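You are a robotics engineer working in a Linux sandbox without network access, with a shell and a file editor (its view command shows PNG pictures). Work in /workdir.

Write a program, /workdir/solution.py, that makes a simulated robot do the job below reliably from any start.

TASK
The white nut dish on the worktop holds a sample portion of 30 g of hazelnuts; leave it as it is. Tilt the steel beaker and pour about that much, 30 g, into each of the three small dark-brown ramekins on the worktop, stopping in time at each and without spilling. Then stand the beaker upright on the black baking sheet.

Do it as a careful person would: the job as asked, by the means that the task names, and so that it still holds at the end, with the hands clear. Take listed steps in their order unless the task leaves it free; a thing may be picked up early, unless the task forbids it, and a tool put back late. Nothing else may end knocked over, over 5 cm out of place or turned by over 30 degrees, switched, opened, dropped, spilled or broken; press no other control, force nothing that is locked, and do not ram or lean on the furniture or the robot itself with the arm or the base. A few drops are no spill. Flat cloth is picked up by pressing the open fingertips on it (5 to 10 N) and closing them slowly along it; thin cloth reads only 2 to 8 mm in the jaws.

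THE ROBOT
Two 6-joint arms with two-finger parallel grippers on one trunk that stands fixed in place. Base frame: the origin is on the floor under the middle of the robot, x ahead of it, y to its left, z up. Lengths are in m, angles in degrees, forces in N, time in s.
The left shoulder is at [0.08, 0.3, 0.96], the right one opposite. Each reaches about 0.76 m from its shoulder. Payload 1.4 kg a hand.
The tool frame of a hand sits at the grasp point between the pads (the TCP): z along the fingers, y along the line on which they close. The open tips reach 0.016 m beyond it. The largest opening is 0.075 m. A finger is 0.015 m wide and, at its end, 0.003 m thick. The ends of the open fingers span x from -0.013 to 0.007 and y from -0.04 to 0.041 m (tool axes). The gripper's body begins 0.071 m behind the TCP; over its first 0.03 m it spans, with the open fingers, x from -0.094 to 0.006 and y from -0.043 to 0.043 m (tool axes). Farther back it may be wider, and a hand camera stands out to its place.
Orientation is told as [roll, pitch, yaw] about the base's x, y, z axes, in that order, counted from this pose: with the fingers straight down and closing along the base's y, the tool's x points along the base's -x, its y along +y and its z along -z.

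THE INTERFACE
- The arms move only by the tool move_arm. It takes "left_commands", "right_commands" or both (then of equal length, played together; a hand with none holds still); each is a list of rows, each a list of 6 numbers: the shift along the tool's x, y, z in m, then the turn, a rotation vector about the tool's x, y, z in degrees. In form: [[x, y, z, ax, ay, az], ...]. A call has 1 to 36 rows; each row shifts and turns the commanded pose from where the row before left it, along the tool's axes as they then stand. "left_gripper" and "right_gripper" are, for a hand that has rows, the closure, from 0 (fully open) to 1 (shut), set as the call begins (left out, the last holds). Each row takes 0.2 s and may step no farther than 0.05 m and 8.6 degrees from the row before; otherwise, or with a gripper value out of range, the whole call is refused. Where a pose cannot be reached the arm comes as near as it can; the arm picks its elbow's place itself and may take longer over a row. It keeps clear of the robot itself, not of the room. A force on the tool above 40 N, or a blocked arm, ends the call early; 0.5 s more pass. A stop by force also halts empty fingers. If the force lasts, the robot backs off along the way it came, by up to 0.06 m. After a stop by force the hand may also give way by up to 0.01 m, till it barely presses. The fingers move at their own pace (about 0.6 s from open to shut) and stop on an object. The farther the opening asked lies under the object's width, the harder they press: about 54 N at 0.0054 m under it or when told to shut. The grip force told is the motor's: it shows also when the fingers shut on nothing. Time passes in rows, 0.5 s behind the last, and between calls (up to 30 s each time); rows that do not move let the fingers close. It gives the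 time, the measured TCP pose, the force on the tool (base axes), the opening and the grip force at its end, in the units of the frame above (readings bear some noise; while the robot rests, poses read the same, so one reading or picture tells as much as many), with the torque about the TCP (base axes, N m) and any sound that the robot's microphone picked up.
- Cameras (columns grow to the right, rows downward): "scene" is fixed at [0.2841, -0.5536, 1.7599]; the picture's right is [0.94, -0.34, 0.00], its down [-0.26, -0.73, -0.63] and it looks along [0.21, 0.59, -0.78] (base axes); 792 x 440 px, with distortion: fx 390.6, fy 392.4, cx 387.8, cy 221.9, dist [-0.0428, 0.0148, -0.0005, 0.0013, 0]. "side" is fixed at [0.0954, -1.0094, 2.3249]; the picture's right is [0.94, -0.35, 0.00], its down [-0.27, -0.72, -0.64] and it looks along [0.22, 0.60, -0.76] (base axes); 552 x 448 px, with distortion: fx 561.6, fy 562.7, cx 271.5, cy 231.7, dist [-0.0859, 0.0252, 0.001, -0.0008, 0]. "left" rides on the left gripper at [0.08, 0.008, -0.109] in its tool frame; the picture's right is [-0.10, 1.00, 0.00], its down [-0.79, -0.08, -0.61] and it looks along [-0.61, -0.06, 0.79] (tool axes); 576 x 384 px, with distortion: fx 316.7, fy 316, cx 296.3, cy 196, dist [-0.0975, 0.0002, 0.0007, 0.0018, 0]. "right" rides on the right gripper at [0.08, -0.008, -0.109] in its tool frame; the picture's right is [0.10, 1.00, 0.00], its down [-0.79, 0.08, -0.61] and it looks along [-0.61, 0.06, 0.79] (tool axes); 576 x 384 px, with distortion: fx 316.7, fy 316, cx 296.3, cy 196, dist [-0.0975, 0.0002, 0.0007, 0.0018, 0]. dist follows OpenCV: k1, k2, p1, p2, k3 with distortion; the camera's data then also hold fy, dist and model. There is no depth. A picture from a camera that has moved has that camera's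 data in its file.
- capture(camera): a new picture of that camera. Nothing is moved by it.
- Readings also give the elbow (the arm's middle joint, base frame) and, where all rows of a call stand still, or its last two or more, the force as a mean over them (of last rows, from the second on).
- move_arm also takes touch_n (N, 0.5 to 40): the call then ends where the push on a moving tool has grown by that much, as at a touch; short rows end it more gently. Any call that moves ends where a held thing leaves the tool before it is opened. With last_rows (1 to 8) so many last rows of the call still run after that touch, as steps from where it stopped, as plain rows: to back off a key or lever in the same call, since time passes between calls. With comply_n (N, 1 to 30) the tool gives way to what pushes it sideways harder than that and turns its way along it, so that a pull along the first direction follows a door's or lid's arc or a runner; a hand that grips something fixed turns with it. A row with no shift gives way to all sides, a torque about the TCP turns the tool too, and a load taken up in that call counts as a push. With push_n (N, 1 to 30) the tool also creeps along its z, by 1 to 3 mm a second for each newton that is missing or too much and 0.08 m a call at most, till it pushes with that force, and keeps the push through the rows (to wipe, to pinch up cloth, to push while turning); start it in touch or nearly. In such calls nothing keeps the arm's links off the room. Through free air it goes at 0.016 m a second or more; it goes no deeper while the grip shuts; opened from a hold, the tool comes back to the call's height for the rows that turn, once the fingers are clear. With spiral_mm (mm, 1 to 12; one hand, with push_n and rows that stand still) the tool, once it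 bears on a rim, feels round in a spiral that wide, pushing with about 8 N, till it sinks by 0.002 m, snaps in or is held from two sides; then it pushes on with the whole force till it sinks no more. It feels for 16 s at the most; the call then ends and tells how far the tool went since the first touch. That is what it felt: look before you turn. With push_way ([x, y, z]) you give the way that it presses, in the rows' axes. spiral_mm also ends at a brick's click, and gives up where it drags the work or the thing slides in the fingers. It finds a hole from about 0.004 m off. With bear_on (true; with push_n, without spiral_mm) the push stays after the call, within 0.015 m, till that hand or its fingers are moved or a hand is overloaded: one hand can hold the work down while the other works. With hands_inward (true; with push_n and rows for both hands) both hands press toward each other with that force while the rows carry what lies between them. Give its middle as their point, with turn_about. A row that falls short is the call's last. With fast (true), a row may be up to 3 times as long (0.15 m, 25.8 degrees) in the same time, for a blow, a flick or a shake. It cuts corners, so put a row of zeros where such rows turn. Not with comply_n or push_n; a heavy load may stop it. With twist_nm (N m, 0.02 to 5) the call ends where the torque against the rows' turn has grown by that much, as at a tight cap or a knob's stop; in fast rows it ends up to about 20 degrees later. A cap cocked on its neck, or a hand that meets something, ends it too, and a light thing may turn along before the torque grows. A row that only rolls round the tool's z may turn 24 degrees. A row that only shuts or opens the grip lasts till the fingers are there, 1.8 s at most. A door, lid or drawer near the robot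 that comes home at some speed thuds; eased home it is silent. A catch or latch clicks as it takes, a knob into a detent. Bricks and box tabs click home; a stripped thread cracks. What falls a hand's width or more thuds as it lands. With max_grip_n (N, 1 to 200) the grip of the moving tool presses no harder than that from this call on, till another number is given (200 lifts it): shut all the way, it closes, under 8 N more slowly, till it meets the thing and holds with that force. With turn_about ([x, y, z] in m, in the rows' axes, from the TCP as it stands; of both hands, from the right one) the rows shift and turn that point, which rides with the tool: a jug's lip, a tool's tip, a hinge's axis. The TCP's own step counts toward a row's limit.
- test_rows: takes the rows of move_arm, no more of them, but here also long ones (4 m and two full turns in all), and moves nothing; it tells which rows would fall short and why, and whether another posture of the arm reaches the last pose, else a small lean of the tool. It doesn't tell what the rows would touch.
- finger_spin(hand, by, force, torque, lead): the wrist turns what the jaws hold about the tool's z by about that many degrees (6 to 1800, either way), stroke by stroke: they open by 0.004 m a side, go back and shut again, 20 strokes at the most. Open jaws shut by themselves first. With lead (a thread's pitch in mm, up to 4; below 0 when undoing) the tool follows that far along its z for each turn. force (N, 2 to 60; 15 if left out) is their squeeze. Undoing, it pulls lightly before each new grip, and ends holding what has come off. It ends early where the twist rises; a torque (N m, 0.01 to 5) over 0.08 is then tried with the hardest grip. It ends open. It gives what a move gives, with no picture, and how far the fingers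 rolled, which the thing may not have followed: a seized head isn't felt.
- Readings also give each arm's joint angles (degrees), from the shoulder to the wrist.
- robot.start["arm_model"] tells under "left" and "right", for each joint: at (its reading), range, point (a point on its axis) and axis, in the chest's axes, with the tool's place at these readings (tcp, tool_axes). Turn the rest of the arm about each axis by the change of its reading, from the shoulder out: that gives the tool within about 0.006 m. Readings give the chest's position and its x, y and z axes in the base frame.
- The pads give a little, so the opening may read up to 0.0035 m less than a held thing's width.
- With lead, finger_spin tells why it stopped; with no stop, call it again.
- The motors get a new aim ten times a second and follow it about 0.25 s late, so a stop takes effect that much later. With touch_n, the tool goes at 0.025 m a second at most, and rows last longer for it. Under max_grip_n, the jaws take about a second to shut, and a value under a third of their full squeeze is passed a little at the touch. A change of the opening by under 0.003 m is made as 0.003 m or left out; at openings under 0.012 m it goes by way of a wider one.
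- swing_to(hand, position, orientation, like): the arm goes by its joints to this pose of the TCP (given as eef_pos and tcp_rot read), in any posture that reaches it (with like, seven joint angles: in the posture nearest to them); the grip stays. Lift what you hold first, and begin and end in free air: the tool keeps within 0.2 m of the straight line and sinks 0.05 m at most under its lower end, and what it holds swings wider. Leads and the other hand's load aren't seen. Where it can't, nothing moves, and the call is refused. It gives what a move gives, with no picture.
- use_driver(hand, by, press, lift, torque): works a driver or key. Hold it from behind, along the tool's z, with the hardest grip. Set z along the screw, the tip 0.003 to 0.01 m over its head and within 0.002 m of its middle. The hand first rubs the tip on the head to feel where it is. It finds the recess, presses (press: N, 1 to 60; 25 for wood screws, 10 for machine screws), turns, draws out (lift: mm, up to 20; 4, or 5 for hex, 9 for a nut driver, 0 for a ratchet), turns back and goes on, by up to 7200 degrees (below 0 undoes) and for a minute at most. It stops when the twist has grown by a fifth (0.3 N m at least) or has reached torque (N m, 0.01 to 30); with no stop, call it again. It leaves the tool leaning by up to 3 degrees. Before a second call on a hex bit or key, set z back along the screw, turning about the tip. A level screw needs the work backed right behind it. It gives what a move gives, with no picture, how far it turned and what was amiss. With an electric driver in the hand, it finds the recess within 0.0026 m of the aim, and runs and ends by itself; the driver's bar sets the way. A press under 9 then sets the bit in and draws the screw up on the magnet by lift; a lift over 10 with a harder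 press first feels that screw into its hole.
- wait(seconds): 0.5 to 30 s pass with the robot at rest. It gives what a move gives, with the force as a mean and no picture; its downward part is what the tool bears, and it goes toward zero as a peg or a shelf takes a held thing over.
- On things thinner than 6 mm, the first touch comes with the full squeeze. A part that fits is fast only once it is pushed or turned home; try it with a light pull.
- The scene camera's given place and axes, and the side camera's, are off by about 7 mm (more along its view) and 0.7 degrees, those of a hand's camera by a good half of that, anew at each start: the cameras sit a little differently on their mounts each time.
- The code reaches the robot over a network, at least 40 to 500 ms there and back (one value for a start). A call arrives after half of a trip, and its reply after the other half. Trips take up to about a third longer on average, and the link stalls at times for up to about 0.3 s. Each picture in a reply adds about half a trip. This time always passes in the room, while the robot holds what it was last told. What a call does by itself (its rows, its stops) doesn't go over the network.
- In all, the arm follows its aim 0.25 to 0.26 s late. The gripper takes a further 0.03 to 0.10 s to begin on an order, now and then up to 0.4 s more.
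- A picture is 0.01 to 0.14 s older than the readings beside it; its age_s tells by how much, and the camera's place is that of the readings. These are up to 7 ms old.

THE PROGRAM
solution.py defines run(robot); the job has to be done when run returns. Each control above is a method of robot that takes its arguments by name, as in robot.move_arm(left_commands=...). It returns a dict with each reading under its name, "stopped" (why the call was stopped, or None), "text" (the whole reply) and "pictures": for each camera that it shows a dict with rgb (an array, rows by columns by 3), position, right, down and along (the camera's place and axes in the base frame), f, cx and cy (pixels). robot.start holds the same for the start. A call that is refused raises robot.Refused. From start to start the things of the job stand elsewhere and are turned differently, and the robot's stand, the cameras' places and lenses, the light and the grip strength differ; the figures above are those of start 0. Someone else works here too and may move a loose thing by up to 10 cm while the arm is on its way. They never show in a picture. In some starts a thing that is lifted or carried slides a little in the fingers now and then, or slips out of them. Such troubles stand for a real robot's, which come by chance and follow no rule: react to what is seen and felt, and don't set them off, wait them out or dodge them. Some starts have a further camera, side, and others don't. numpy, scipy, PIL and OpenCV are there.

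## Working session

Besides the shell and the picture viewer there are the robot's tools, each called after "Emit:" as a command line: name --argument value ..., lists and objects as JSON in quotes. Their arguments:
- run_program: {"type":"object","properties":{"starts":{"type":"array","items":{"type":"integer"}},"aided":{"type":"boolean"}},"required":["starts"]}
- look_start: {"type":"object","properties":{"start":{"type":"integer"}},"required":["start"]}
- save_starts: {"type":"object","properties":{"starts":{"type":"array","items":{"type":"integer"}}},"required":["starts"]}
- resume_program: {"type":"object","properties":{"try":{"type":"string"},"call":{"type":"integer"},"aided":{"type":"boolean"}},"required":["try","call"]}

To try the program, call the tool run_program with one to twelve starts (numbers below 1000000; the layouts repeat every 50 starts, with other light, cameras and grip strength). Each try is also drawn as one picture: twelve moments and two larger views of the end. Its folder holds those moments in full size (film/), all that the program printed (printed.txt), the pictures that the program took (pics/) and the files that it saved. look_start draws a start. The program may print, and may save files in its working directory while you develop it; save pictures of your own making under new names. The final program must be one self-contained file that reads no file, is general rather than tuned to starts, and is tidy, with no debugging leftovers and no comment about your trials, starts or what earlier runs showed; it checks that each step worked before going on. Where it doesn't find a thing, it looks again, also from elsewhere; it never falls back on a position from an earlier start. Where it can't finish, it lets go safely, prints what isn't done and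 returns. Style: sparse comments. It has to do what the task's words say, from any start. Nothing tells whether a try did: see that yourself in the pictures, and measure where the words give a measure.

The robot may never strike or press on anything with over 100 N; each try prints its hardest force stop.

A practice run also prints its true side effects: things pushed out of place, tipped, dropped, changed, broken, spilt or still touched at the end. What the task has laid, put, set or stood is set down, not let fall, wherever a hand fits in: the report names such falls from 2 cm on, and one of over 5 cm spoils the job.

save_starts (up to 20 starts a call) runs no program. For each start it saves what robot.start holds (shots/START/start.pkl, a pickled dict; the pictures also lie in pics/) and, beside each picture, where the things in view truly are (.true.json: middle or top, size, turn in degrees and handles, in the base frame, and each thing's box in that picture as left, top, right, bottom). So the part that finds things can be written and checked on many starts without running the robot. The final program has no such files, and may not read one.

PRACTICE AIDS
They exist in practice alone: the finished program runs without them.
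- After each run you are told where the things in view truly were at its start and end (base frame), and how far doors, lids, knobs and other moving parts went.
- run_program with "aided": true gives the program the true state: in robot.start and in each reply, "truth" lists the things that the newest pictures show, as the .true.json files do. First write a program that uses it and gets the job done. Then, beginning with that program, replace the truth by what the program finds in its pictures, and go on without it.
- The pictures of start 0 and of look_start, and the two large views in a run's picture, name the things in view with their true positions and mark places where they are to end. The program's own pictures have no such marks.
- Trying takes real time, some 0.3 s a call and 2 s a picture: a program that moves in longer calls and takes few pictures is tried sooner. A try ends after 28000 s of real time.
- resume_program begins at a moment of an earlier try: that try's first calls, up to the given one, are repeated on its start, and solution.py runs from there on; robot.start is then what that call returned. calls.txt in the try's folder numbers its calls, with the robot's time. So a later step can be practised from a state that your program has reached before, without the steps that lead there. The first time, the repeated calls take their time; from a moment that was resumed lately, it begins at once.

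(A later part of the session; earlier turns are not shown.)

```bash
cd /workdir && cat src/a_kin.py src/b_arm.py src/c_pic.py src/d_disc.py src/d_far.py src/d_heap.py src/d_side.py
```

```text
"""Pours a 30 g portion of hazelnuts into each of three ramekins and stands the beaker on the sheet."""
import base64
import itertools

import cv2
import numpy as np
from scipy.optimize import least_squares, linear_sum_assignment
from scipy.spatial.transform import Rotation

TOP = 0.92
BEAKER_HEIGHT, BEAKER_FOOT, BEAKER_MOUTH = 0.125, 0.028, 0.036
RAMEKIN_HEIGHT, RAMEKIN_RADIUS = 0.041, 0.044
SHEET_SIZE, SHEET_HEIGHT = (0.24, 0.18), 0.018
WORK_AREA, NEAREST = np.array([0.62, 0.0, TOP]), 0.33
PORTION = 30.0
ENOUGH = PORTION - 3  # the last dose overshoots

SIDE = {'left': 1.0, 'right': -1.0}
UP = np.array([0.0, 0.0, 1.0])
FINGERS_DOWN = np.diag([-1.0, 1.0, -1.0])
LIMITS = np.array([[-140, 140], [-85, 115], [16, 170], [-84, 84], [-84, 84], [-116.5, 116.5]])
UPPER_ARM, FOREARM, WRIST_TO_TCP = 0.264, np.array([0.245, 0.0, 0.06]), np.array([0.044, 0.0, 0.1663])
LEAST_BEND = 20.0
STIFFNESS = np.array([80.0, 80, 80, 10, 10, 10])
FRICTION = np.array([0.3, 0.7, 0.45, 0.5, 0.4, 0.3])
PARKED, READY = np.array([0.0, -40, 129, 58, 0, 0]), np.array([0.0, -25, 100, 45, 0, 0])


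class Trouble(Exception):
    """A step has failed, and may work after a new look."""


class Hopeless(Exception):
    """The job cannot be finished."""


# Kinematics. A posture q holds the six joint angles in degrees; a pose is (position, axes).

def turn(axis, degrees):
    angle = np.radians(degrees)
    i, j = (axis + 1) % 3, (axis + 2) % 3
    m = np.zeros(np.shape(angle) + (3, 3))
    m[..., axis, axis] = 1
    m[..., i, i] = m[..., j, j] = np.cos(angle)
    m[..., j, i], m[..., i, j] = np.sin(angle), -np.sin(angle)
    return m


def unit(v):
    return np.asarray(v, float) / np.linalg.norm(v, axis=-1, keepdims=True)


def distance(a, b):
    return np.linalg.norm(np.asarray(a)[..., :2] - np.asarray(b)[..., :2], axis=-1)


def at_height(xy, z):
    return np.array([xy[0], xy[1], z])


def beaker_radius(depth):
    return BEAKER_MOUTH - (BEAKER_MOUTH - BEAKER_FOOT) * depth / BEAKER_HEIGHT


def arm_base(hand):
    return np.array([0.06, 0.3 * SIDE[hand], 0.96])


def bearing(hand, place):
    away = np.asarray(place)[:2] - arm_base(hand)[:2]
    return np.degrees(np.arctan2(away[1], away[0]))


def forward(hand, q):
    """The tool's pose and points along the forearm and wrist."""
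    q = np.asarray(q, float)
    axes = turn(2, q[..., 0]) @ turn(1, q[..., 1])
    elbow = arm_base(hand) + turn(2, q[..., 0]) @ [0.02, 0, 0] + axes @ [0, 0, UPPER_ARM]
    axes = axes @ turn(1, q[..., 2] - 90)
    links = [elbow + axes @ (FOREARM * [share, 1, 1]) for share in (0.5, 0.75, 1)]
    axes = axes @ turn(1, q[..., 3] - 90)
    wrist = links[-1] + axes @ [0, 0, -0.074]
    links.append(wrist + axes @ [0.05, 0, 0])
    axes = axes @ turn(0, q[..., 4]) @ turn(2, q[..., 5]) @ FINGERS_DOWN
    return wrist + axes @ WRIST_TO_TCP, axes, np.stack(links, -2)


def inverse(hand, position, axes):
    """The posture for a pose, or the nearest one that leaves the elbow bent: a stretched arm misreads forces."""
    wrist = position - axes @ WRIST_TO_TCP - arm_base(hand)
    q1 = np.degrees(np.arctan2(wrist[1], wrist[0]))
    m = turn(2, -q1) @ axes
    pitch = np.degrees(np.arctan2(-m[0, 2], -m[2, 2]))
    m = turn(1, -pitch) @ m
    q5, q6 = np.degrees([np.arcsin(np.clip(m[1, 2], -1, 1)), np.arctan2(-m[0, 1], -m[0, 0])])
    out = np.hypot(wrist[0], wrist[1]) - 0.02 + 0.074 * np.sin(np.radians(pitch))
    up = wrist[2] + 0.074 * np.cos(np.radians(pitch))
    fore = np.linalg.norm(FOREARM)
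    cosine = (out ** 2 + up ** 2 - UPPER_ARM ** 2 - fore ** 2) / (2 * UPPER_ARM * fore)
    bend = np.arccos(np.clip(cosine, -1, np.cos(np.radians(LEAST_BEND))))
    q2 = np.degrees(np.arctan2(out, up) - np.arctan2(fore * np.sin(bend), UPPER_ARM + fore * np.cos(bend)))
    q3 = np.degrees(bend + np.arctan2(FOREARM[2], FOREARM[0]))
    return np.array([q1, q2, q3, (pitch - q2 - q3) % 360 - 180, q5, q6])


def joint_room(postures):
    """Degrees left to the nearest limit; negative for a pose out of reach."""
    q = np.atleast_2d(postures)
    return min((q - LIMITS[:, 0] - [0, 0, 19, 0, 0, 0]).min(), (LIMITS[:, 1] - q).min())


def shortfall(hand, position, axes):
    """How far a pose lies beyond the arm's reach; 1 where a joint's limit is in the way."""
    q = inverse(hand, position, axes)
    if np.any((q < LIMITS[:, 0]) | (q > LIMITS[:, 1])):
        return 1.0
    return round(float(np.linalg.norm(forward(hand, q)[0] - position)), 4)


def hand_axes(heading, pitch, roll=0.0):
    return turn(2, heading) @ turn(1, pitch - 90) @ turn(2, roll) @ FINGERS_DOWN


def camera_mount(hand):
    """The hand camera's place in the tool frame, and its right, down and along axes as rows."""
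    s = SIDE[hand]
    u, _, v = np.linalg.svd([[-0.10 * s, 1, 0], [-0.79, -0.08 * s, -0.61], [-0.61, -0.06 * s, 0.79]])
    return np.array([0.08, 0.008 * s, -0.109]), u @ v


def droop(hand, q, load):
    """How far each joint gives under a load (kg) at the tool."""
    height = forward(hand, np.vstack([q, q + 0.01 * np.eye(6)]))[0][:, 2]
    return np.degrees(-9.81 * load * (height[1:] - height[0]) / np.radians(0.01) / STIFFNESS)


class Arm:
    """Moves one arm through postures, allowing for its droop and friction."""

    def __init__(self, robot, hand):
        self.robot, self.hand = robot, hand
        self.load, self.adrift = 0.0, False
        self.take(robot.start)
        self.restart()

    def take(self, reply):
        s, angles = SIDE[self.hand], reply[self.hand + '_joint angles']
        self.measured = np.array([-s * angles[0], angles[1], angles[3], angles[4], s * (angles[5] - 90), s * angles[6]])
        self.opening = reply[self.hand + '_opening']

    def restart(self):
        self.q, self.lead, self.trim = self.measured.copy(), np.zeros(6), np.zeros(6)
        self.command = forward(self.hand, self.q - droop(self.hand, self.q, self.load))[:2]

    def anchor(self):
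        """Makes the robot's commanded pose the one kept here again."""
        position, axes = self.command
        angles = Rotation.from_matrix(axes @ FINGERS_DOWN).as_euler('xyz', degrees=True)
        self.take(self.robot.swing_to(hand=self.hand, position=position.tolist(), orientation=angles.tolist()))
        self.adrift = False

    @property
    def pose(self):
        return forward(self.hand, self.measured)[:2]

    def rows(self, postures, fast):
        rows = []
        for q in postures:
            self.lead = np.clip(self.lead + 3 * (q - self.q), -FRICTION, FRICTION)
            self.q = np.array(q, float)
            aim = q - droop(self.hand, q, self.load) + self.lead + self.trim
            position, axes, _ = forward(self.hand, np.clip(aim, LIMITS[:, 0] - 1, LIMITS[:, 1] + 1))
            shift = self.command[1].T @ (position - self.command[0])
            spin = Rotation.from_matrix(self.command[1].T @ axes).as_rotvec(degrees=True)
            parts = int(max(np.linalg.norm(shift) / 0.0499, np.linalg.norm(spin) / 8.59) / (3 if fast else 1)) + 1
            for k in range(parts):
                done = Rotation.from_rotvec(spin * k / parts, degrees=True).as_matrix()
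                rows.append([float(v) for v in np.r_[done.T @ shift, spin] / parts])
            self.command = position, axes
        return rows

    def follow(self, postures, closure=None, fast=False, **options):
        rows = self.rows(postures, fast)
        for first in range(0, len(rows), 36):
            order = {self.hand + '_commands': rows[first:first + 36], 'fast': fast, **options}
            if closure is not None:
                order[self.hand + '_gripper'] = closure
            reply = self.robot.move_arm(**order)
            self.take(reply)
            if reply['stopped']:
                self.restart()
                self.adrift = True
                raise Trouble(f'the {self.hand} arm was stopped: {reply["stopped"]}')
            self.adrift |= 'out of reach' in reply['text']

    def steps(self, start, end, stride=0.042, angle=7.5):
        """Postures along the straight way in joint space, one for each row."""
        for count in itertools.count(1):
            path = np.linspace(start, end, count + 1)
            positions, axes, _ = forward(self.hand, path)
            spins = Rotation.from_matrix(np.swapaxes(axes[:-1], 1, 2) @ axes[1:]).magnitude()
            if np.linalg.norm(np.diff(positions, axis=0), axis=1).max() < stride and np.degrees(spins.max()) < angle:
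                return list(path[1:])

    def way(self, *postures, **pace):
        stops = [self.q, *postures]
        return [q for start, end in zip(stops, stops[1:]) for q in self.steps(start, end, **pace)]

    def go(self, *postures, closure=None, **pace):
        self.follow(self.way(*postures, **pace), closure)

    def miss(self):
        return forward(self.hand, self.q)[0] - self.pose[0]

    def settle(self, within=0.002, tries=3):
        for _ in range(tries):
            if np.linalg.norm(self.miss()) < within:
                return
            error = self.q - self.measured
            stuck = np.abs(error) > 0.12
            self.trim += np.where(stuck, np.where(error * self.lead > 0, 0.9, 0.3) * error, 0)
            self.lead = np.where(stuck, FRICTION * np.sign(error), self.lead)
            self.follow([self.q])

    def weigh(self, trust=1.0):
        """Corrects the load from how far the wrist hangs below its posture."""
        per_kg = droop(self.hand, self.q, 1.0)
        self.load = float(np.clip(self.load + trust * (self.measured - self.q)[3] / per_kg[3], 0.05, 0.5))

    def picture(self):
        return Picture(self.robot.capture(camera=self.hand)['pictures'][self.hand])


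# Seeing.

class Picture:
    def __init__(self, data):
        self.rgb = np.asarray(data['rgb'], np.float32)
        self.eye = np.array(data['position'], float)
        self.axes = np.array([data['right'], data['down'], data['along']], float)
        self.focal = np.array([data['f'], data.get('fy', data['f'])])
        self.middle = np.array([data['cx'], data['cy']])
        self.dist = data.get('dist', [0] * 5)
        self.near = self.eye[2] < TOP + 0.6

    def project(self, points):
        seen = (np.asarray(points) - self.eye) @ self.axes.T
        depth = np.maximum(seen[..., 2], 1e-3)
        x, y = seen[..., 0] / depth, seen[..., 1] / depth
        k1, k2, p1, p2, k3 = self.dist
        r2 = x * x + y * y
        gain = 1 + r2 * (k1 + r2 * (k2 + r2 * k3))
        bent = np.stack([x * gain + 2 * p1 * x * y + p2 * (r2 + 2 * x * x),
                         y * gain + p1 * (r2 + 2 * y * y) + 2 * p2 * x * y], -1)
        return np.where(r2[..., None] < 2.2, bent * self.focal + self.middle, -1e3)

    def sample(self, points, image=None):
        """Colours at a 2-D array of points; NaN outside the picture."""
        pixels = self.project(points).astype(np.float32)
        return cv2.remap(self.rgb if image is None else image, pixels, None, cv2.INTER_LINEAR,
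                         borderValue=(np.nan,) * 3)


def grid(xs, ys, z):
    x, y = np.meshgrid(xs, ys, indexing='ij')
    return np.stack([x, y, np.full_like(x, z)], -1)


def worktop_colour(picture, place, span=0.15):
    offsets = np.linspace(-span, span, 60)
    colours = picture.sample(grid(place[0] + offsets, place[1] + offsets, TOP)).reshape(-1, 3)
    colours = colours[np.isfinite(colours[:, 0])]
    if len(colours) < 50:
        return np.median(picture.rgb, (0, 1))
    return np.median(colours[colours[:, 1] > 0.5 * np.percentile(colours[:, 1], 80)], 0)


def tones(picture, place):
    """An image of three layers: dark-or-brown (0 to 1), and darkness and redness against the worktop."""
    ratio = np.log((picture.rgb / worktop_colour(picture, place) + 0.05) / 1.05).astype(np.float32)
    dark, red = -ratio.mean(-1), cv2.GaussianBlur(ratio[..., 0] - ratio[..., 1:].mean(-1), (0, 0), 0.7)
    return np.dstack([np.tanh(np.maximum(dark - 0.15, 0) + np.maximum(red, 0) / 0.4), dark, red])


def disc_scores(layer, radius):
    """For each cell, how fully the layer falls off at this radius (in cells) around it."""
    pad = int(radius) + 6
    padded = np.pad(layer, pad, constant_values=np.nan)

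    def ring(distance, angle):
        i, j = pad + int(round(distance * np.cos(angle))), pad + int(round(distance * np.sin(angle)))
        return padded[i:i + layer.shape[0], j:j + layer.shape[1]]

    return np.mean([np.nan_to_num(ring(radius - 1.7, a) - np.minimum(ring(radius + 1, a), ring(radius + 2, a)))
                    for a in np.arange(36) * np.pi / 18], 0)


class Rim:
    """A level rim as one picture shows it: an ellipse in the plane where it was sought."""
    ANGLES = np.arange(72) * np.pi / 36
    WAYS = np.stack([np.cos(ANGLES), np.sin(ANGLES), 0 * ANGLES], 1)
    TERMS = np.stack([ANGLES * 0 + 1, np.cos(ANGLES), np.sin(ANGLES), np.cos(2 * ANGLES), np.sin(2 * ANGLES)], 1)

    def __init__(self, picture, layers, middle, size, radius):
        self.picture, self.middle = picture, np.array(middle, float)
        self.shape = np.array([size, 0, 0, 0, 0])
        for spread in (0.07, 0.015):
            self.fit(layers, spread * size)
        ray = self.middle - picture.eye
        heading = 2 * np.arctan2(ray[1], ray[0])
        across = self.shape[0] - self.shape[3] * np.cos(heading) - self.shape[4] * np.sin(heading)
        self.place = picture.eye + ray * radius / across

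    def fit(self, layers, spread):
        radii = self.shape[0] * np.arange(0.6, 1.4, 0.005)
        seen = self.picture.sample(self.middle + radii[:, None] * self.WAYS[:, None], layers)
        fall = np.nan_to_num(np.roll(seen, 4, 1) - np.roll(seen, -4, 1))
        edge = np.clip(fall[..., 0] / 0.4, 0, 1) + 0.5 * np.clip(fall[..., 1] / 0.6 - 0.2, 0, 1)
        edge[:, :4] = edge[:, -4:] = 0

        def cells(shapes):
            return np.clip(np.rint((shapes @ self.TERMS.T - radii[0]) / (radii[1] - radii[0])), 6, 153).astype(int)

        dice, rows = np.random.default_rng(0), np.arange(72)
        for narrowing in (1, 0.5, 0.25):
            shapes = self.shape + dice.normal(size=(6000, 5)) * spread * narrowing * [1, 1, 1, 0.5, 0.5]
            soft = cv2.GaussianBlur(edge, (0, 1), 1 + 3 * narrowing)
            self.shape = shapes[soft[rows, cells(shapes)].sum(1).argmax()]
        window = cells(self.shape)[:, None] + np.arange(-6, 7)
        weights = edge[rows[:, None], window] ** 2 + 1e-6
        found, clear = (weights * radii[window]).sum(1) / weights.sum(1), np.minimum(weights.max(1), 1)
        self.shape = least_squares(lambda s: np.r_[(self.TERMS @ s - found) * clear, 0.3 * s[3:]], self.shape,
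                                   loss='cauchy', f_scale=0.0005, x_scale=0.001).x
        self.quality = np.mean((clear > 0.25) & (np.abs(self.TERMS @ self.shape - found) < 0.0012))
        self.middle[:2] += self.shape[1:3]
        self.shape[1:3] = 0


def find_rim(picture, place, radius, plausible=lambda rim: True, span=0.13):
    """The dark round opening near a place, for a camera whose own place is only roughly known."""
    layers = tones(picture, place)
    offsets = np.arange(-span, span, 0.002)
    cells = grid(place[0] + offsets, place[1] + offsets, place[2])
    layer = picture.sample(cells, layers)[..., 0]
    sizes = radius * np.arange(0.82, 1.27, 0.05)
    scores = np.array([disc_scores(layer, size / 0.002) for size in sizes]) - 2 * distance(cells, place)
    for _ in range(4):
        k, i, j = np.unravel_index(scores.argmax(), scores.shape)
        rim = Rim(picture, layers, cells[i, j], sizes[k], radius)
        if rim.quality > 0.55 and abs(rim.place[2] - place[2]) < 0.06 and plausible(rim):
            return rim
        scores[:, distance(cells, cells[i, j]) < 0.02] = -1
    return None


class Sheet:
    def __init__(self, middle, yaw):
        self.middle, self.yaw = np.array(middle[:2], float), yaw

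    def gap(self, points):
        """How far points lie outside the sheet's outline; negative inside."""
        over = np.abs((np.asarray(points)[..., :2] - self.middle) @ turn(2, self.yaw)[:2, :2]) - np.array(SHEET_SIZE) / 2
        return np.linalg.norm(np.maximum(over, 0), axis=-1) + np.minimum(over.max(-1), 0)


def find_sheet(picture, place, span):
    """The black rectangle that fits best within a span of the place: its score (up to 1), and the sheet."""
    _, dark, red = np.moveaxis(tones(picture, place), -1, 0)
    black = np.clip((dark - 0.6) / 0.6, 0, 1) * np.clip(2 - np.abs(red) / 0.2, 0, 1)
    offsets = np.arange(-span - 0.18, span + 0.18, 0.005)
    cells = grid(place[0] + offsets, place[1] + offsets, place[2] + SHEET_HEIGHT / 2)
    layer = np.nan_to_num(picture.sample(cells, black) - 0.5)
    away = np.linalg.norm(cells[..., :2] - place[:2], axis=-1)
    around, yaws, scores = grid(*[np.arange(-36, 37) * 0.005] * 2, 0), np.arange(0, 180, 5), []
    for yaw in yaws:
        gap = Sheet((0, 0), yaw).gap(around)
        inside, outside = gap < -0.003, (gap > 0.003) & (gap < 0.03)
        scores.append(cv2.filter2D(layer, -1, inside / inside.sum() - outside / outside.sum()))
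    scores = np.where((away < span) & (cells[..., 0] > NEAREST), scores, -1)
    k, i, j = np.unravel_index((scores - 0.04 * away / span).argmax(), scores.shape)
    return scores[k, i, j], Sheet(cells[i, j], yaws[k])


def body_score(picture, mouth, unseen=0.5):
    """From -1 to 1: whether a smooth body with two straight sides stands under this mouth."""
    ray = unit(mouth - picture.eye)
    depths, shares = np.linspace(0.025, 0.115, 31)[:, None, None], np.linspace(-1.5, 1.5, 46)[:, None]
    across = unit(np.cross(ray, UP)) * shares * beaker_radius(depths)
    shade = np.log(picture.sample(mouth - depths * UP + across).mean(-1) + 12)
    shade = shade[np.isfinite(shade).all(1)]
    if len(shade) < 16:
        return unseen
    sides = np.abs(np.median(shade[:, 2:] - shade[:, :-2], 0))
    bands = np.abs((shade[14:, 15:31] - shade[12:-2, 15:31]).mean(1)).max()
    return np.tanh(np.sqrt(sides[3:11].max() * sides[-11:-3].max()) / 0.08) - np.tanh(bands / 0.25)


def round_things(picture):
    """Lists of (score, place) for what may be a ramekin and for what may be the beaker's mouth."""
    layers = tones(picture, WORK_AREA)
    xs, ys = WORK_AREA[0] + np.arange(-0.3, 0.33, 0.003), WORK_AREA[1] + np.arange(-0.55, 0.5, 0.003)
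    found = []
    for height, radii, darkness, redness in ((RAMEKIN_HEIGHT, (0.041, 0.044, 0.047), (1.3, 2.3), (0.27, 0.65)),
                                             (BEAKER_HEIGHT, (0.031, 0.034), (1.5, 3.0), (0.0, 0.8))):
        cells = grid(xs, ys, TOP + height)
        seen = picture.sample(cells, layers)
        _, dark, red = np.moveaxis(cv2.blur(np.nan_to_num(seen), (13, 13)), -1, 0)
        scores = np.max([disc_scores(seen[..., 0], radius / 0.003) for radius in radii], 0)
        scores -= 0.3 * np.abs(dark - np.clip(dark, *darkness)) + 1.2 * np.abs(red - np.clip(red, *redness))
        found.append([])
        for _ in range(6):
            best = np.unravel_index(scores.argmax(), scores.shape)
            found[-1].append((scores[best], cells[best]))
            scores[np.linalg.norm(cells - cells[best], axis=-1) < 0.07] = -1
    trust = 1.0 if picture.near else 0.3
    return found[0], [(score + trust * (body_score(picture, place, 0.0) - 0.5), place) for score, place in found[1]]


def merge(candidates, least, most):
    """The best-supported places among (score, place, weight) from several cameras."""
    left, found = sorted(candidates, key=lambda c: -c[0]), []
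    while left:
        near = [c for c in left if distance(c[1], left[0][1]) < 0.065]
        left = [c for c in left if distance(c[1], near[0][1]) >= 0.065]
        score = near[0][0] + sum(max(c[0] - 0.35, 0) for c in near[1:])
        if score > least:
            found.append((score, np.average([c[1][:2] for c in near], 0, [c[2] * max(c[0], 0.1) ** 4 for c in near])))
    return [place for _, place in sorted(found, key=lambda f: -f[0])[:most]]


def in_line(picture, a, b):
    """Whether a picture shows these two places on top of each other."""
    return np.linalg.norm(np.cross(b - a, unit(a - picture.eye))) < 0.025


def survey(pictures, known_ramekins=()):
    """Where these pictures show the ramekins, the beaker and the sheet; None for what they do not show."""
    bowls, mouths, sheets = [], [], []
    rims = [at_height(place, TOP + RAMEKIN_HEIGHT) for place in known_ramekins]
    for picture in pictures:
        weight = np.linalg.norm(picture.eye - WORK_AREA) ** -2
        ramekins, beakers = round_things(picture)
        beakers = [c for c in beakers if not any(in_line(picture, c[1], rim) for rim in rims)]
        score, mouth = max(beakers, key=lambda c: c[0], default=(0, None))
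        if score > (0.6 if picture.near else 0.78):
            ramekins = [c for c in ramekins if not in_line(picture, mouth, c[1])]
        bowls += [(*c, weight) for c in ramekins]
        mouths += [(*c, weight) for c in beakers]
        sheets.append(find_sheet(picture, WORK_AREA, 0.55))
    ramekins = merge(bowls, 0.48, 5)
    beakers = [b for b in merge(mouths, 0.66, 3) if all(distance(b, r) > 0.06 for r in ramekins[:3])]
    score, sheet = max(sheets, key=lambda s: s[0])
    return ramekins, beakers[0] if beakers else None, sheet if score > 0.54 else None


def bowl_view(rim):
    """The ramekin as seen straight on, in units of the worktop's colour."""
    ray = unit(rim.place - rim.picture.eye)
    right = unit(np.cross(ray, UP))
    u, v = np.meshgrid(np.linspace(-1, 1, 177), np.linspace(-1, 1, 177))
    angles = np.arctan2(-v, u) + np.arctan2(right[1], right[0])
    radii = np.hypot(u, v) * (rim.shape[0] + rim.shape[3] * np.cos(2 * angles) + rim.shape[4] * np.sin(2 * angles))
    points = rim.middle + radii[..., None] * np.stack([np.cos(angles), np.sin(angles), 0 * u], -1)
    return rim.picture.sample(points) / worktop_colour(rim.picture, rim.place)


def glints(rim):
    """Whether the inside of an opening shows a sharp highlight, as glaze does and the beaker's matt steel does not."""
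    blue = cv2.resize(np.nan_to_num(bowl_view(rim)[..., 2], nan=0.1).astype(np.float32), (59, 59), interpolation=cv2.INTER_AREA)
    u, v = np.meshgrid(*[np.linspace(-1, 1, 59)] * 2)
    return cv2.morphologyEx(blue, cv2.MORPH_TOPHAT, np.ones((7, 7), np.uint8))[(np.hypot(u, v) < 0.78) & (v < 0.3)].max() > 0.5


def grams_in(rim):
    """The grams of nuts in a ramekin, as a small convolutional network counts them."""
    def cells(count):
        return np.meshgrid(*[(np.arange(count) + 0.5) * 2 / count - 1] * 2)

    view = cv2.resize(np.nan_to_num(bowl_view(rim), nan=0.1).astype(np.float32), (64, 64), interpolation=cv2.INTER_AREA)
    x = np.log((view + 0.03) / 0.15) @ [[0.4, 1, 0], [0.4, -1, 0.7], [0.2, 0, -0.7]] * (np.hypot(*cells(64)) < 0.94)[..., None]
    elevation = np.degrees(np.arcsin(unit(rim.picture.eye - rim.place)[2]))
    weights = np.frombuffer(base64.b85decode(''.join(NET_WEIGHTS.split())), np.int8) / 127
    for number, (size, stride, gap, outputs, scale) in enumerate(NET_LAYERS):
        if number == 3:
            x = np.dstack([x, *cells(16), np.full((16, 16), elevation / 10 - 5)])
        reach = gap * (size - 1) + 1
        x = np.pad(x, [((reach - stride) // 2,) * 2] * 2 + [(0, 0)])
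        patches = np.lib.stride_tricks.sliding_window_view(x, (reach, reach), (0, 1))[::stride, ::stride, :, ::gap, ::gap]
        kernel, bias, weights = np.split(weights, [patches[0, 0].size * outputs, (patches[0, 0].size + 1) * outputs])
        y = scale * (patches.reshape(*patches.shape[:2], -1) @ kernel.reshape(-1, outputs) + bias)
        x = np.maximum(y, 0.1 * y)
    return max(float(y.sum()), 0.0)


def outline(eye, mouth, axis):
    """Points on the beaker's two sides and on the near parts of its lip and foot, for any number of poses."""
    mouth, axis = mouth[..., None, :], axis[..., None, :]
    depths, bends = np.linspace(0.004, 0.11, 36)[:, None], np.linspace(-1.1, 1.1, 27)[:, None]
    ray = eye - mouth - ((eye - mouth) * axis).sum(-1, keepdims=True) * axis
    toward, across, radii = unit(ray), np.cross(axis, unit(ray)), beaker_radius(depths)
    sine = np.minimum(radii / np.linalg.norm(ray, axis=-1, keepdims=True), 1)
    line, half = mouth - depths * axis + radii * sine * toward, radii * np.sqrt(1 - sine ** 2) * across
    arc = np.cos(bends) * toward + np.sin(bends) * across
    return line - half, line + half, mouth + BEAKER_MOUTH * arc, mouth - BEAKER_HEIGHT * axis + BEAKER_FOOT * arc


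def fit_beaker(picture, mouth, axis, spread, gripper):
    """The mouth and axis that best explain the beaker's outline, and a score up to 1.

    The spread is how far they may be from those given: three shifts (toward the camera, across, along the axis)
    and two leans (toward, across)."""
    slope = cv2.Sobel(np.log(picture.rgb + 12), cv2.CV_32F, 1, 0)
    fine, coarse = (np.abs(cv2.GaussianBlur(slope, (0, 0), width, sigmaY=1.5)).mean(-1) for width in (0.9, 2.5))
    sides = np.tanh(np.maximum(fine - coarse, 0) / 0.08)  # the edges of highlights are soft
    rise = cv2.Sobel(cv2.blur(np.log(picture.rgb.mean(-1) + 20), (5, 1)), cv2.CV_32F, 0, 1)
    ends = np.tanh(np.abs(cv2.GaussianBlur(rise, (0, 0), 1) - cv2.GaussianBlur(rise, (0, 0), 4)) / 0.2)
    ends[cv2.dilate(gripper.astype(np.uint8), np.ones((7, 15), np.uint8)) > 0] = 0.3
    across = unit(np.cross(axis, picture.eye - mouth))
    frame = np.array([np.cross(across, axis), across, axis])

    def poses(guesses):
        axes = unit(axis + guesses[..., 3:] @ frame[:2])
        return mouth + guesses[..., :3] @ frame + 0.04 * (axes - axis), axes

    dice, best = np.random.default_rng(0), np.zeros((1, 5))
    for narrowing, blur in ((1, 2.5), (0.4, 1.5), (0.2, 1), (0.1, 0.6), (0.04, 0.6)):
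        guesses = (best + dice.normal(size=(6000 // len(best), len(best), 5)) * spread * narrowing).reshape(-1, 5)
        parts = np.stack([np.nan_to_num(picture.sample(points, cv2.GaussianBlur(edges, (0, 0), blur)), nan=0.3).mean(1)
                          for points, edges in zip(outline(picture.eye, *poses(guesses)), (sides, sides, ends, ends))], 1)
        order = np.argsort(0.02 * ((guesses / spread) ** 2).sum(1) - parts @ [1, 1, 0.8, 0.6])
        best = guesses[order[:40]]
    mouth, axis = poses(best[0])
    left, right = outline(picture.eye, mouth, axis)[:2]
    bands = picture.sample(np.linspace(left, right, 9)[2:-2, 3:], ends)
    contrast = np.nan_to_num(np.tanh(picture.sample(np.array([left, right]), fine) / 0.22), nan=0.3).mean()
    return mouth, axis, (2 * contrast + parts[order[0], 2]) / 3 - np.nan_to_num(bands - 0.15).mean()


def gripper_mask(pictures):
    """The pixels that are dark in all these pictures of a hand camera."""
    return np.max([p.rgb.mean(-1) / np.percentile(p.rgb, 70) for p in pictures], 0) < 0.42


def fingertip_offset(picture, gripper, position, axes):
    """How far along the tool's y the picture shows the open fingertips from where they should be."""
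    shifts, ups = np.arange(-0.012, 0.012, 0.00025), np.arange(-0.02, 0.02, 0.0005)
    tips = []
    for side in (-1, 1):
        x, y = np.meshgrid(ups, side * 0.039 + shifts, indexing='ij')
        dark = picture.sample(position + np.stack([x, y, 0 * x + 0.016], -1) @ axes.T, gripper.astype(np.float32)) > 0.5
        rows = np.flatnonzero(dark.any(1))
        if len(rows) < 10 or rows[-1] == len(ups) - 1:
            return 0.0
        tips.append(shifts[np.nonzero(dark[rows[-1] - 5:rows[-1] + 1])[1]].mean())
    return np.mean(tips) if abs(tips[0] - tips[1]) < 0.011 else 0.0
```

```bash
cd /workdir && cat src/e_plan.py src/f_hand.py
```

```text
# Planning.

STANDOFF = 0.069
DEEP_STRETCH, FIRM_STRETCH, RIM_STRETCH, MOST_STRETCH = -0.3, 0.35, 0.7, 1.5
DEEP_GRIP = 0.053
ENOUGH_ROOM, AMPLE_ROOM = 0.006, 0.015
LIP_ABOVE_RIM, LIP_BEFORE_MIDDLE, LIP_BEYOND_MIDDLE, STROKE = 0.029, 0.029, 0.002, 0.022
LOOKING_TILT, ABOVE_RAMEKIN = 69.0, 0.24
BESIDE_HAND, UNDER_LIP = (0.6, -0.22), (0.63, -0.02)  # where a hand camera is to see a thing, in focal lengths


class Grip:
    """Where the beaker's mouth and axis lie in the tool frame.

    With more stretch the hand is higher, from 0 on also flatter, and reaches farther."""

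    def __init__(self, stretch):
        self.stretch, self.pitch = stretch, 20 - 22 * max(stretch, 0)
        self.first_depth = np.interp(stretch, (DEEP_STRETCH, 0, FIRM_STRETCH, RIM_STRETCH), (DEEP_GRIP, 0.041, 0.031, 0.013))
        self.opening, self.misfits = 2 * BEAKER_MOUTH, 0
        axes = hand_axes(0, self.pitch)
        self.axis = axes.T @ UP
        ahead = np.interp(stretch, (DEEP_STRETCH, -0.1, 0.5, 1), (-0.001, 0.004, 0.005, 0.01))
        self.mouth = axes.T @ [ahead, 0, self.first_depth]

    @property
    def depth(self):
        return self.mouth @ self.axis

    @property
    def ahead(self):
        """How far the beaker's axis lies from the grasp point toward the fingertips."""
        return self.mouth @ np.cross([0, 1, 0], self.axis)

    @property
    def swing(self):
        return np.degrees(np.arcsin(-self.axis[2])) - self.pitch

    @property
    def lost_tilt(self):
        """How much less the beaker tilts in a pour for having swung."""
        return 0.25 * self.swing

    @property
    def overhang(self):
        """How far the lip stands out over the slanted edge of the lower finger, which would catch nuts."""
        x, _, z = self.mouth + 0.015 * np.cross([0, 1, 0], -self.axis)
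        return 0.63 * z - x - 0.018

    def upright(self, mouth, heading):
        """The tool's pose with the beaker upright, as far as the camera stays clear of the worktop."""
        least_swing = (self.depth - min(self.first_depth + 0.0095, DEEP_GRIP)) / 0.0019
        axes = hand_axes(heading, min(self.pitch + max(self.swing, least_swing), 34))
        return mouth - BEAKER_HEIGHT * UP - axes @ (self.mouth - BEAKER_HEIGHT * self.axis), axes

    def axes_for(self, hand, heading, pitch, tilt):
        g, p = np.radians([self.pitch, pitch])
        roll = np.arccos((np.cos(np.radians(tilt)) - np.sin(g) * np.sin(p)) / (np.cos(g) * np.cos(p)))
        return hand_axes(heading, pitch, -SIDE[hand] * np.degrees(roll))


def standing_posture(hand, grip, mouth, heading, up=0.0, back=0.0):
    position, axes = grip.upright(mouth, heading)
    return inverse(hand, position - back * axes[:, 2] + (up + back * max(axes[2, 2], 0)) * UP, axes)


def looking_postures(hand, grip, target, pitches, away, spot=BESIDE_HAND):
    """Postures within reach that roll the hand so that its camera looks down past the fingers; and the last one tried."""
    eye, camera = camera_mount(hand)
    sight = eye + away * unit(np.array([-SIDE[hand] * spot[0], spot[1], 1]) @ camera)
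    heading, postures = bearing(hand, target), []
    for pitch in pitches:
        axes = grip.axes_for(hand, heading, pitch, LOOKING_TILT) if grip else hand_axes(heading, pitch, -SIDE[hand] * 90)
        postures.append(inverse(hand, target - axes @ sight, axes))
    return [q for q in postures if joint_room(q) > 0], postures[-1]


def looking_posture(hand, grip, target, away, spot=BESIDE_HAND):
    reached, flattest = looking_postures(hand, grip, target, range(28, 2, -2), away, spot)
    return reached[0] if reached else flattest


def ramekin_viewpoint(hand, grip, rim):
    """A look into the ramekin with the beaker's lip above it, where a late nut would still fall in."""
    return looking_posture(hand, grip, rim, ABOVE_RAMEKIN, UNDER_LIP)


def beaker_viewpoint(hand, mouth):
    """The steepest look at the beaker that is within reach; a flatter one is taken from farther off."""
    for pitch, away in ((16, 0.22), (12, 0.26), (8, 0.32), (4, 0.36)):
        reached, posture = looking_postures(hand, None, mouth, [pitch], away)
        if reached:
            break
    return posture


def pouring_posture(hand, grip, rim, stance, tilt, ahead=0.0):
    slant, pitch = stance
    axes = grip.axes_for(hand, bearing(hand, rim) + SIDE[hand] * slant, pitch, tilt)
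    axis = axes @ grip.axis
    way = unit(axis * [1, 1, 0])
    lip = rim + LIP_ABOVE_RIM * UP + (ahead - LIP_BEFORE_MIDDLE) * way + LIP_BEYOND_MIDDLE * SIDE[hand] * np.cross(UP, way)
    return inverse(hand, lip + BEAKER_MOUTH * unit(UP - axis[2] * axis) - axes @ grip.mouth, axes)


def clear_of(hand, grip, posture, rims):
    """This posture, raised where the foot of the tilted beaker would come down on a ramekin."""
    position, axes, _ = forward(hand, posture)
    foot = position + axes @ (grip.mouth - BEAKER_HEIGHT * grip.axis)
    beside = distance(foot, rims).min() - RAMEKIN_RADIUS - BEAKER_FOOT
    lacking = min(rims[:, 2].max() + BEAKER_FOOT + 0.018 - foot[2], 1.5 * (0.032 - beside))
    return inverse(hand, position + lacking * UP, axes) if lacking > 0 else posture


def pouring_stance(hand, grip, rim, tilt):
    """The hand's slant and pitch, as steep as the joints allow around this tilt; and the room left to them."""
    def room(stance):
        return joint_room([pouring_posture(hand, grip, rim, stance, tilt + more, ahead)
                           for more, ahead in ((-20, 0), (8, 0), (8, STROKE))])

    best = max(itertools.product(range(-5, 51, 5), range(2, 24, 3)),
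               key=lambda stance: min(room(stance), 3) - 0.02 * abs(stance[0] - 15) + 0.2 * stance[1])
    return best, room(best)


def can_fill(hand, rim):
    grip = Grip(DEEP_STRETCH)
    seen, _ = looking_postures(hand, grip, rim, [18], ABOVE_RAMEKIN, UNDER_LIP)
    return bool(seen) and pouring_stance(hand, grip, rim, 96)[1] > 0


def approach(hand, grip, mouth, ramekins, sheet=None):
    """The heading on which the camera, which hangs low behind the fingers, has most room; and that room.

    The room is negative where the camera would touch something or the hand would fall short."""
    def room(heading):
        position, axes = grip.upright(mouth, heading)
        way = position - np.outer([0, 0.04, 0.08], axes[:, 2])
        low = way + axes @ [0.084, 0, -0.117] - (0.018 + mouth[2] - BEAKER_HEIGHT) * UP
        beside = distance(low[:, None], ramekins).min(1) - RAMEKIN_RADIUS
        rooms = [np.maximum(0.6 * (beside - 0.02), low[:, 2] - RAMEKIN_HEIGHT)]
        if sheet:
            rooms.append(np.maximum(0.6 * (sheet.gap(low) - 0.02), low[:, 2] - SHEET_HEIGHT))
        short = max(shortfall(hand, point, axes) for point in (way[0] + 0.01 * UP, way[-1]))
        return 2 * min(np.min(rooms), 0) - short if short else min(np.min(rooms), 0.025)

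    straight = bearing(hand, mouth)
    best = max(straight + np.arange(-40, 41, 8), key=lambda heading: room(heading) - 1e-4 * abs(heading - straight))
    return best, room(best)


def choose_grip(hand, mouth, ramekins, sheet, least=DEEP_STRETCH):
    """The deepest grip that reaches the beaker, its heading and its room."""
    options = []
    for stretch in np.arange(least, MOST_STRETCH, 0.05):
        options.append((Grip(stretch), *approach(hand, Grip(stretch), mouth, ramekins, sheet)))
        if options[-1][2] > ENOUGH_ROOM:
            break
    return max(options, key=lambda option: option[2] - 0.002 * option[0].stretch)


def reaching_grip(hand, mouth, heading, stretch, most=MOST_STRETCH):
    """The grip of this stretch, or of as much more as it takes to reach the beaker."""
    while stretch < most and 0 < shortfall(hand, *Grip(stretch).upright(mouth, heading)) < 1:
        stretch += 0.05
    return Grip(min(stretch, most))


def free_room(spots, ramekins, sheet):
    """The room around the foot of a beaker that stands at these places."""
    beside = distance(spots[:, None], ramekins).min(1) - RAMEKIN_RADIUS - 0.004
    return np.minimum(beside, sheet.gap(spots)) - BEAKER_FOOT


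def nearer_spot(mouth, heading, ramekins, sheet):
    """A place nearer to the hand that the beaker can be drawn to just above the worktop."""
    def way(aside):
        return mouth - np.outer([0.03, 0.05, 0.075], turn(2, heading + aside)[:, 0])

    return way(max(range(-45, 46, 15), key=lambda a: min(free_room(way(a), ramekins, sheet).min(), 0.03) - 1e-4 * abs(a)))[-1]


def relay_spot(giver, grip, taker, height, ramekins, sheet):
    """A free place between the ramekins and the sheet where one hand can stand the beaker and one can take it."""
    nearest = min(ramekins[:, 0].min(), sheet.middle[0])
    spots = grid(np.arange(nearest, 0.72, 0.015), np.arange(-0.3, 0.2, 0.015), height).reshape(-1, 3)
    own = free_room(spots, ramekins, sheet)
    reach = np.maximum(distance(spots, arm_base(giver)), distance(spots, arm_base(taker)))
    between = (spots[:, 1] < ramekins[:, 1].min() + 0.02) & (spots[:, 1] > sheet.middle[1] - 0.1)
    worth = np.where(between & (own > 0.015), 0.5 * np.minimum(own, 0.05) - 0.25 * np.maximum(reach - 0.66, 0), -1)
    best, most = None, -0.015
    for k in np.argsort(-worth):
        if worth[k] <= most:
            break
        heading, room = approach(giver, grip, spots[k], ramekins, sheet)
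        room = min(worth[k], room, approach(taker, Grip(DEEP_STRETCH), spots[k], ramekins, sheet)[1])
        if room > most:
            best, most = (spots[k], heading), room
    return best


def sheet_spot(hand, grip, sheet, height, ramekins):
    """The place nearest the sheet's middle at which the hand can stand the beaker, and its heading."""
    inward = unit(arm_base(hand)[:2] - sheet.middle)
    for nearer in np.arange(0, 0.07, 0.01):
        spot = at_height(sheet.middle + nearer * inward, height)
        heading, room = approach(hand, grip, spot, ramekins, sheet)
        if room > 0 and sheet.gap(spot) < -0.05:
            return spot, heading
    return None


# Skills of one hand. Its places are as its own camera and joint readings have them.

STANDING_SPREAD = np.array([0.007, 0.007, 0.008, 0.02, 0.03])
HELD_SPREAD = np.array([0.005, 0.002, 0.007, 0.09, 0.035])
SLID_TO_RIM = 0.0012  # the jaws widen by more than this when the tapered beaker slides down between them


def plain_opening(depth):
    """The opening that the jaws read at this depth, unless the beaker sits cocked between them."""
    return 2 * beaker_radius(depth) - 0.0026


class Hand(Arm):
    def __init__(self, robot, hand):
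        super().__init__(robot, hand)
        self.grip, self.gripper, self.tips_aside, self.rise, self.misses = None, None, 0.0, 0.0, 0
        self.empty_views = [Picture(robot.start['pictures'][hand])]
        self.parked, self.aside = False, np.array([SIDE[hand], 0, 0, 0, 0, 0])

    def leave(self):
        if self.parked:
            self.parked = False
            self.go(READY)

    def park(self):
        if self.grip:
            self.go(READY + 30 * self.aside)
        elif not self.parked:
            self.go(READY, PARKED + 15 * self.aside, closure=0.0)
            self.parked = True

    def back_off(self):
        """Opens the fingers and takes them away, upward first so that they cannot hook the beaker's rim."""
        self.follow([self.q] * 3, closure=0.0)
        position, axes, _ = forward(self.hand, self.q)
        self.go(*[inverse(self.hand, position - back * axes[:, 2] + up * UP, axes)
                  for back, up in ((0.01, 0.045), (0.09, 0.09))], stride=0.025)

    def recover(self):
        """Gets free after a stop or a slip, and out of the cameras' way."""
        self.take(self.robot.wait(seconds=0.5))
        if self.grip and not self.holds:
            self.grip, self.load, self.adrift = None, 0.0, True
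            self.restart()
        if self.adrift and not self.grip:
            self.back_off()
        if self.adrift:
            self.anchor()
        if self.grip:
            position, axes, _ = forward(self.hand, self.q)
            self.go(inverse(self.hand, position + 0.05 * UP, axes))
        self.park()

    def look_down(self, place, away):
        """A picture of the worktop around a place, without what the fingers and the held beaker cover."""
        self.leave()
        self.go(looking_posture(self.hand, self.grip, place, away))
        picture = self.see_held() if self.grip else self.picture()
        position, axes = self.pose
        height, width = picture.rgb.shape[:2]
        tips = picture.project(position + np.array([[0.01, -0.05, 0.022], [0.01, 0.05, 0.022]]) @ axes.T)
        shapes = [np.vstack([tips, [(x, y * height) for x in (0, width) for y in (0.85, 1)]])]
        if self.grip:
            left, right = outline(picture.eye, position + axes @ self.grip.mouth, axes @ self.grip.axis)[:2]
            shapes.append(picture.project(np.vstack([left + 0.1 * (left - right), right + 0.1 * (right - left)])))
        mask = np.zeros((height, width), np.uint8)
        for shape in shapes:
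            cv2.fillConvexPoly(mask, cv2.convexHull(shape.astype(np.int32)), 1)
        picture.rgb[mask > 0] = np.nan
        return picture

    def see_beaker(self, place):
        """The mouth of the beaker that stands near a place, or None."""
        def plausible(rim):
            as_expected = rim.quality > 0.8 and distance(rim.place, mouth) < 0.025
            return (as_expected or body_score(rim.picture, rim.place) > 0.25) and not glints(rim)

        self.leave()
        mouth = at_height(place, TOP + BEAKER_HEIGHT + self.rise)
        for shift in ([0, 0, 0], [0, 0.06 * SIDE[self.hand], 0.03], [-0.04, 0, 0.03], [0, -0.05 * SIDE[self.hand], 0.03]):
            aim = mouth + shift
            for _ in range(3):
                self.go(beaker_viewpoint(self.hand, aim), closure=0.0)
                picture = self.picture()
                rim = find_rim(picture, at_height(aim, mouth[2]), BEAKER_MOUTH - 0.002, plausible)
                if rim is None:
                    break
                self.empty_views[1:] = [picture]
                if distance(rim.place, aim) < 0.035:
                    return rim.place
                aim = at_height(rim.place, aim[2])
        return None

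    def see_standing(self, mouth, between=False):
        """The mouth of the beaker that stands just beyond the open fingers, or between them; or None."""
        picture, (position, axes) = self.picture(), self.pose
        if not between:
            self.gripper = gripper_mask(self.empty_views + [picture])
            self.tips_aside = fingertip_offset(picture, self.gripper, position, axes)
        aside, best, most = self.tips_aside * axes[:, 1], None, 0.63
        for higher in np.array([0, -1, 1]) * (0.015 if between else 0.025):
            seen, _, score = fit_beaker(picture, mouth + aside + higher * UP, UP, STANDING_SPREAD, self.gripper)
            if score > most + 0.05:
                best, most = seen - aside, score
            if most > 0.8:
                break
        return best

    def edge_up(self, mouth, heading, stretch):
        """Brings the fingers round the rim of a far beaker in steps, with a look after each: a long arm strays."""
        steps_left, most, ahead = 2, MOST_STRETCH, turn(2, heading)[:, 0]
        for _ in range(10):
            back = 0.022 * steps_left
            grip = reaching_grip(self.hand, mouth + (0.004 - back) * ahead, heading, stretch, most)
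            self.go(standing_posture(self.hand, grip, mouth, heading, back=back), stride=0.02)
            self.settle(0.002, 2)
            if self.miss()[2] < -0.007 and grip.pitch < 1:  # the camera rests on the worktop
                most, self.trim = grip.stretch - 0.15, np.zeros(6)
            seen = self.see_standing(mouth, between=True)
            if seen is None:
                steps_left = min(steps_left + 1, 3)
                continue
            mouth = seen
            short, aside, low = (grip.upright(mouth, heading)[0] - self.pose[0]) @ turn(2, heading)
            if abs(aside) < 0.003 + 0.001 * steps_left and low > -0.006 - 0.2 * back:
                if not steps_left and short < 0.008:
                    return mouth, grip
                steps_left = max(steps_left - 1, 0)
        self.back_off()
        raise Trouble('the fingers did not get round the beaker')

    def grasp(self, mouth, heading, grip):
        """Closes the fingers on the standing beaker and returns where its mouth is."""
        def before(back, up=0.0):
            return standing_posture(self.hand, grip, mouth, heading, up, back)

        first = grip = Grip(min(grip.stretch, RIM_STRETCH))
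        self.go(before(0.09, 0.085), before(0.08, 0.03))
        self.go(before(STANDOFF), stride=0.015)
        self.settle()
        mouth = self.see_standing(mouth)
        if mouth is None:
            self.back_off()
            raise Trouble('the beaker is not in front of the fingers')
        grip = reaching_grip(self.hand, mouth, heading, first.stretch)
        if grip.stretch > FIRM_STRETCH:
            mouth, grip = self.edge_up(mouth, heading, first.stretch)
        else:
            self.go(before(STANDOFF - 0.01))
            self.settle(0.0015)
            self.go(before(0), stride=0.02)
            self.settle(0.004, 2)
        self.rise = mouth[2] - TOP - BEAKER_HEIGHT
        position, axes = self.pose
        self.follow([self.q] * 4, closure=1.0, max_grip_n=20 if grip.stretch >= RIM_STRETCH else 200)
        if not self.holds:
            self.back_off()
            raise Trouble('the fingers did not close on the beaker')
        grip.mouth, grip.axis = axes.T @ (mouth - position) * [1, 0, 1], unit(axes.T @ UP * [1, 0, 1])
        self.grip, self.load, grip.opening = grip, 0.27, self.opening
        return mouth

    def lift(self, mouth, heading):
        self.go(standing_posture(self.hand, self.grip, mouth, heading, 0.08), stride=0.015)
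        self.weigh()
        self.see_held()

    @property
    def holds(self):
        return 0.052 < self.opening < 0.073

    def holds_well(self, slack=1.0):
        """Whether the beaker has slid and swung in the fingers by less than this share of what a pour allows."""
        grip, deepest = self.grip, DEEP_GRIP + 0.023 * slack
        return (grip.misfits < 2 and 0.02 < grip.depth < deepest and grip.ahead < 0.006 + 0.008 * slack
                and plain_opening(deepest) - 0.0005 < self.opening < grip.opening + SLID_TO_RIM
                and -14 * slack < grip.swing < 20 * slack)

    def see_held(self):
        """A picture, by which the grip is corrected where the beaker has slid in the fingers."""
        if not self.holds:
            raise Trouble('the beaker has slipped out')
        picture, grip = self.picture(), self.grip
        position, axes = self.pose

        def fit(mouth, axis, spread):
            mouth, axis, score = fit_beaker(picture, position + axes @ mouth, axes @ axis, spread, self.gripper)
            return axes.T @ (mouth - position), unit(axes.T @ axis * [1, 0, 1]), score

        widening = self.opening - grip.opening
        narrowing = max(min(grip.opening, plain_opening(grip.depth)) - self.opening, 0)
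        slid = narrowing * BEAKER_HEIGHT / (BEAKER_MOUTH - BEAKER_FOOT) / 2
        grip.mouth, grip.opening = grip.mouth + slid * grip.axis, min(grip.opening, self.opening)
        mouth, axis, score = fit(grip.mouth, grip.axis, HELD_SPREAD * (1.5 if slid > 0.004 else 1))
        if widening > SLID_TO_RIM or self.opening > plain_opening(0.041) and score < 0.9:
            leans = turn(1, (0, -15, 15) if widening > SLID_TO_RIM / 3 else (0,)) @ grip.axis
            by_the_rim = max((fit(0.008 * lean, lean, HELD_SPREAD * [1, 1, 1, 1.6, 1]) for lean in leans), key=lambda f: f[2])
            if by_the_rim[2] > max(score + 0.05, 0.75) or widening > SLID_TO_RIM and by_the_rim[2] > score:
                grip.mouth, grip.axis, _ = mouth, axis, score = by_the_rim
        grip.misfits = 0 if score > 0.6 else grip.misfits + 1
        if score > 0.55:
            grip.mouth, grip.axis = 0.3 * grip.mouth + 0.7 * mouth, unit(0.3 * grip.axis + 0.7 * axis)
        return picture

    def set_down(self, mouth, heading):
        """Lowers the beaker till it is borne, eases off and opens the fingers; returns where its mouth then is."""
        def above(height):
            return standing_posture(self.hand, self.grip, mouth, heading, height)

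        self.weigh(0.5)
        for depth in (0.012, 0.027, 0.042, 0.057):
            self.go(above(-depth), stride=0.008)
            if -self.miss()[2] > 0.009:
                break
        floor = -depth - self.miss()[2]
        self.load = 0.1
        self.go(above(floor - 0.002))
        self.load = 0.0
        self.follow([self.q] * 3, closure=0.0)
        self.grip = None
        return mouth + floor * UP

    def draw(self, mouth, spot, heading):
        """Moves the beaker, held by its rim, to a nearer spot just above the worktop."""
        self.go(standing_posture(self.hand, self.grip, mouth, heading, 0.02), stride=0.012)
        self.weigh()
        self.go(standing_posture(self.hand, self.grip, spot, heading, 0.018), stride=0.015)
        self.set_down(spot, heading)
        self.back_off()

    def put(self, mouth, heading, hover=0.08):
        """Stands the beaker under this place of its mouth, lets go and returns where the mouth is then seen."""
        self.go(standing_posture(self.hand, self.grip, mouth, heading, hover), stride=min(hover, 0.042))
        self.see_held()
        self.go(standing_posture(self.hand, self.grip, mouth, heading, 0.03), stride=0.02)
        mouth = self.set_down(mouth, heading)
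        position, axes, _ = forward(self.hand, self.q)
        self.go(inverse(self.hand, position - STANDOFF * axes[:, 2], axes), stride=0.02)
        mouth = self.see_standing(mouth)
        self.go(inverse(self.hand, position - 0.08 * axes[:, 2] + 0.1 * UP, axes), stride=0.03)
        if mouth is None:
            raise Trouble('the beaker is not seen standing where it was put')
        return mouth

    def see_sheet(self, place):
        """The sheet near a place, or None."""
        for away in (0.38, 0.44):
            middle = at_height(place, TOP + self.rise)
            score, sheet = find_sheet(self.look_down(middle, away), middle, 0.14)
            if score > 0.4:
                if distance(sheet.middle, place) < 0.04 or away > 0.4:
                    return sheet
                place = sheet.middle
        return None

    def see_ramekin(self, place, arrived=False):
        """The rim of the ramekin near a place, seen whole and from the usual side."""
        for shift in ([0, 0, 0], [-0.04, 0, 0.02], [0, -0.05 * SIDE[self.hand], 0.02], [0.04, 0.04 * SIDE[self.hand], 0]):
            aim = place + shift
            for _ in range(3):
                if not arrived:
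                    self.go(ramekin_viewpoint(self.hand, self.grip, aim))
                self.weigh(0.4)
                rim = find_rim(self.see_held(), aim, RAMEKIN_RADIUS)
                if rim is None:
                    arrived = False
                    break
                if np.linalg.norm(rim.place - aim) < 0.014 and rim.quality > 0.7:
                    return rim
                aim, arrived = rim.place, False
        raise Trouble('a ramekin is not where it was seen')

    def shake(self, rim, stance, tilt, rims):
        """Tips the beaker to this tilt, jogs it once along itself, tips it back and returns to look."""
        def at(back, ahead=0.0):
            posture = pouring_posture(self.hand, self.grip, rim + 0.0004 * back * UP, stance, tilt - back, ahead)
            return clear_of(self.hand, self.grip, posture, rims)

        last = np.clip(tilt - LOOKING_TILT, 15, 20)
        rows = self.way(at(14)) + [at(7), at(2), at(0), at(0, STROKE), at(0), at(8), at(14), at(14), at(14), at(last)]
        viewpoint = ramekin_viewpoint(self.hand, self.grip, rim)
        rows += self.steps(rows[-1], viewpoint, 0.032)
        self.follow(rows[:-1] + [rows[-2] + share * (viewpoint - rows[-2]) for share in (0.6, 0.9, 1)], fast=True)

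    def tip_back(self):
        """Raises the lip, so that no nut drops off it on the way."""
        self.go(self.q + [0, 0, 0, 0, 0, 20 * SIDE[self.hand]])

    def portion(self, rim):
        """The grams in the ramekin, from more pictures where it is near a portion."""
        guesses = [grams_in(rim)]
        while len(guesses) < 3 and abs(np.mean(guesses) - ENOUGH) < 4 / len(guesses):
            again = find_rim(self.picture(), rim.place, RAMEKIN_RADIUS)
            if again is None or again.quality < 0.7 or np.linalg.norm(again.place - rim.place) > 0.01:
                break
            guesses.append(grams_in(again))
        return np.mean(guesses)
```

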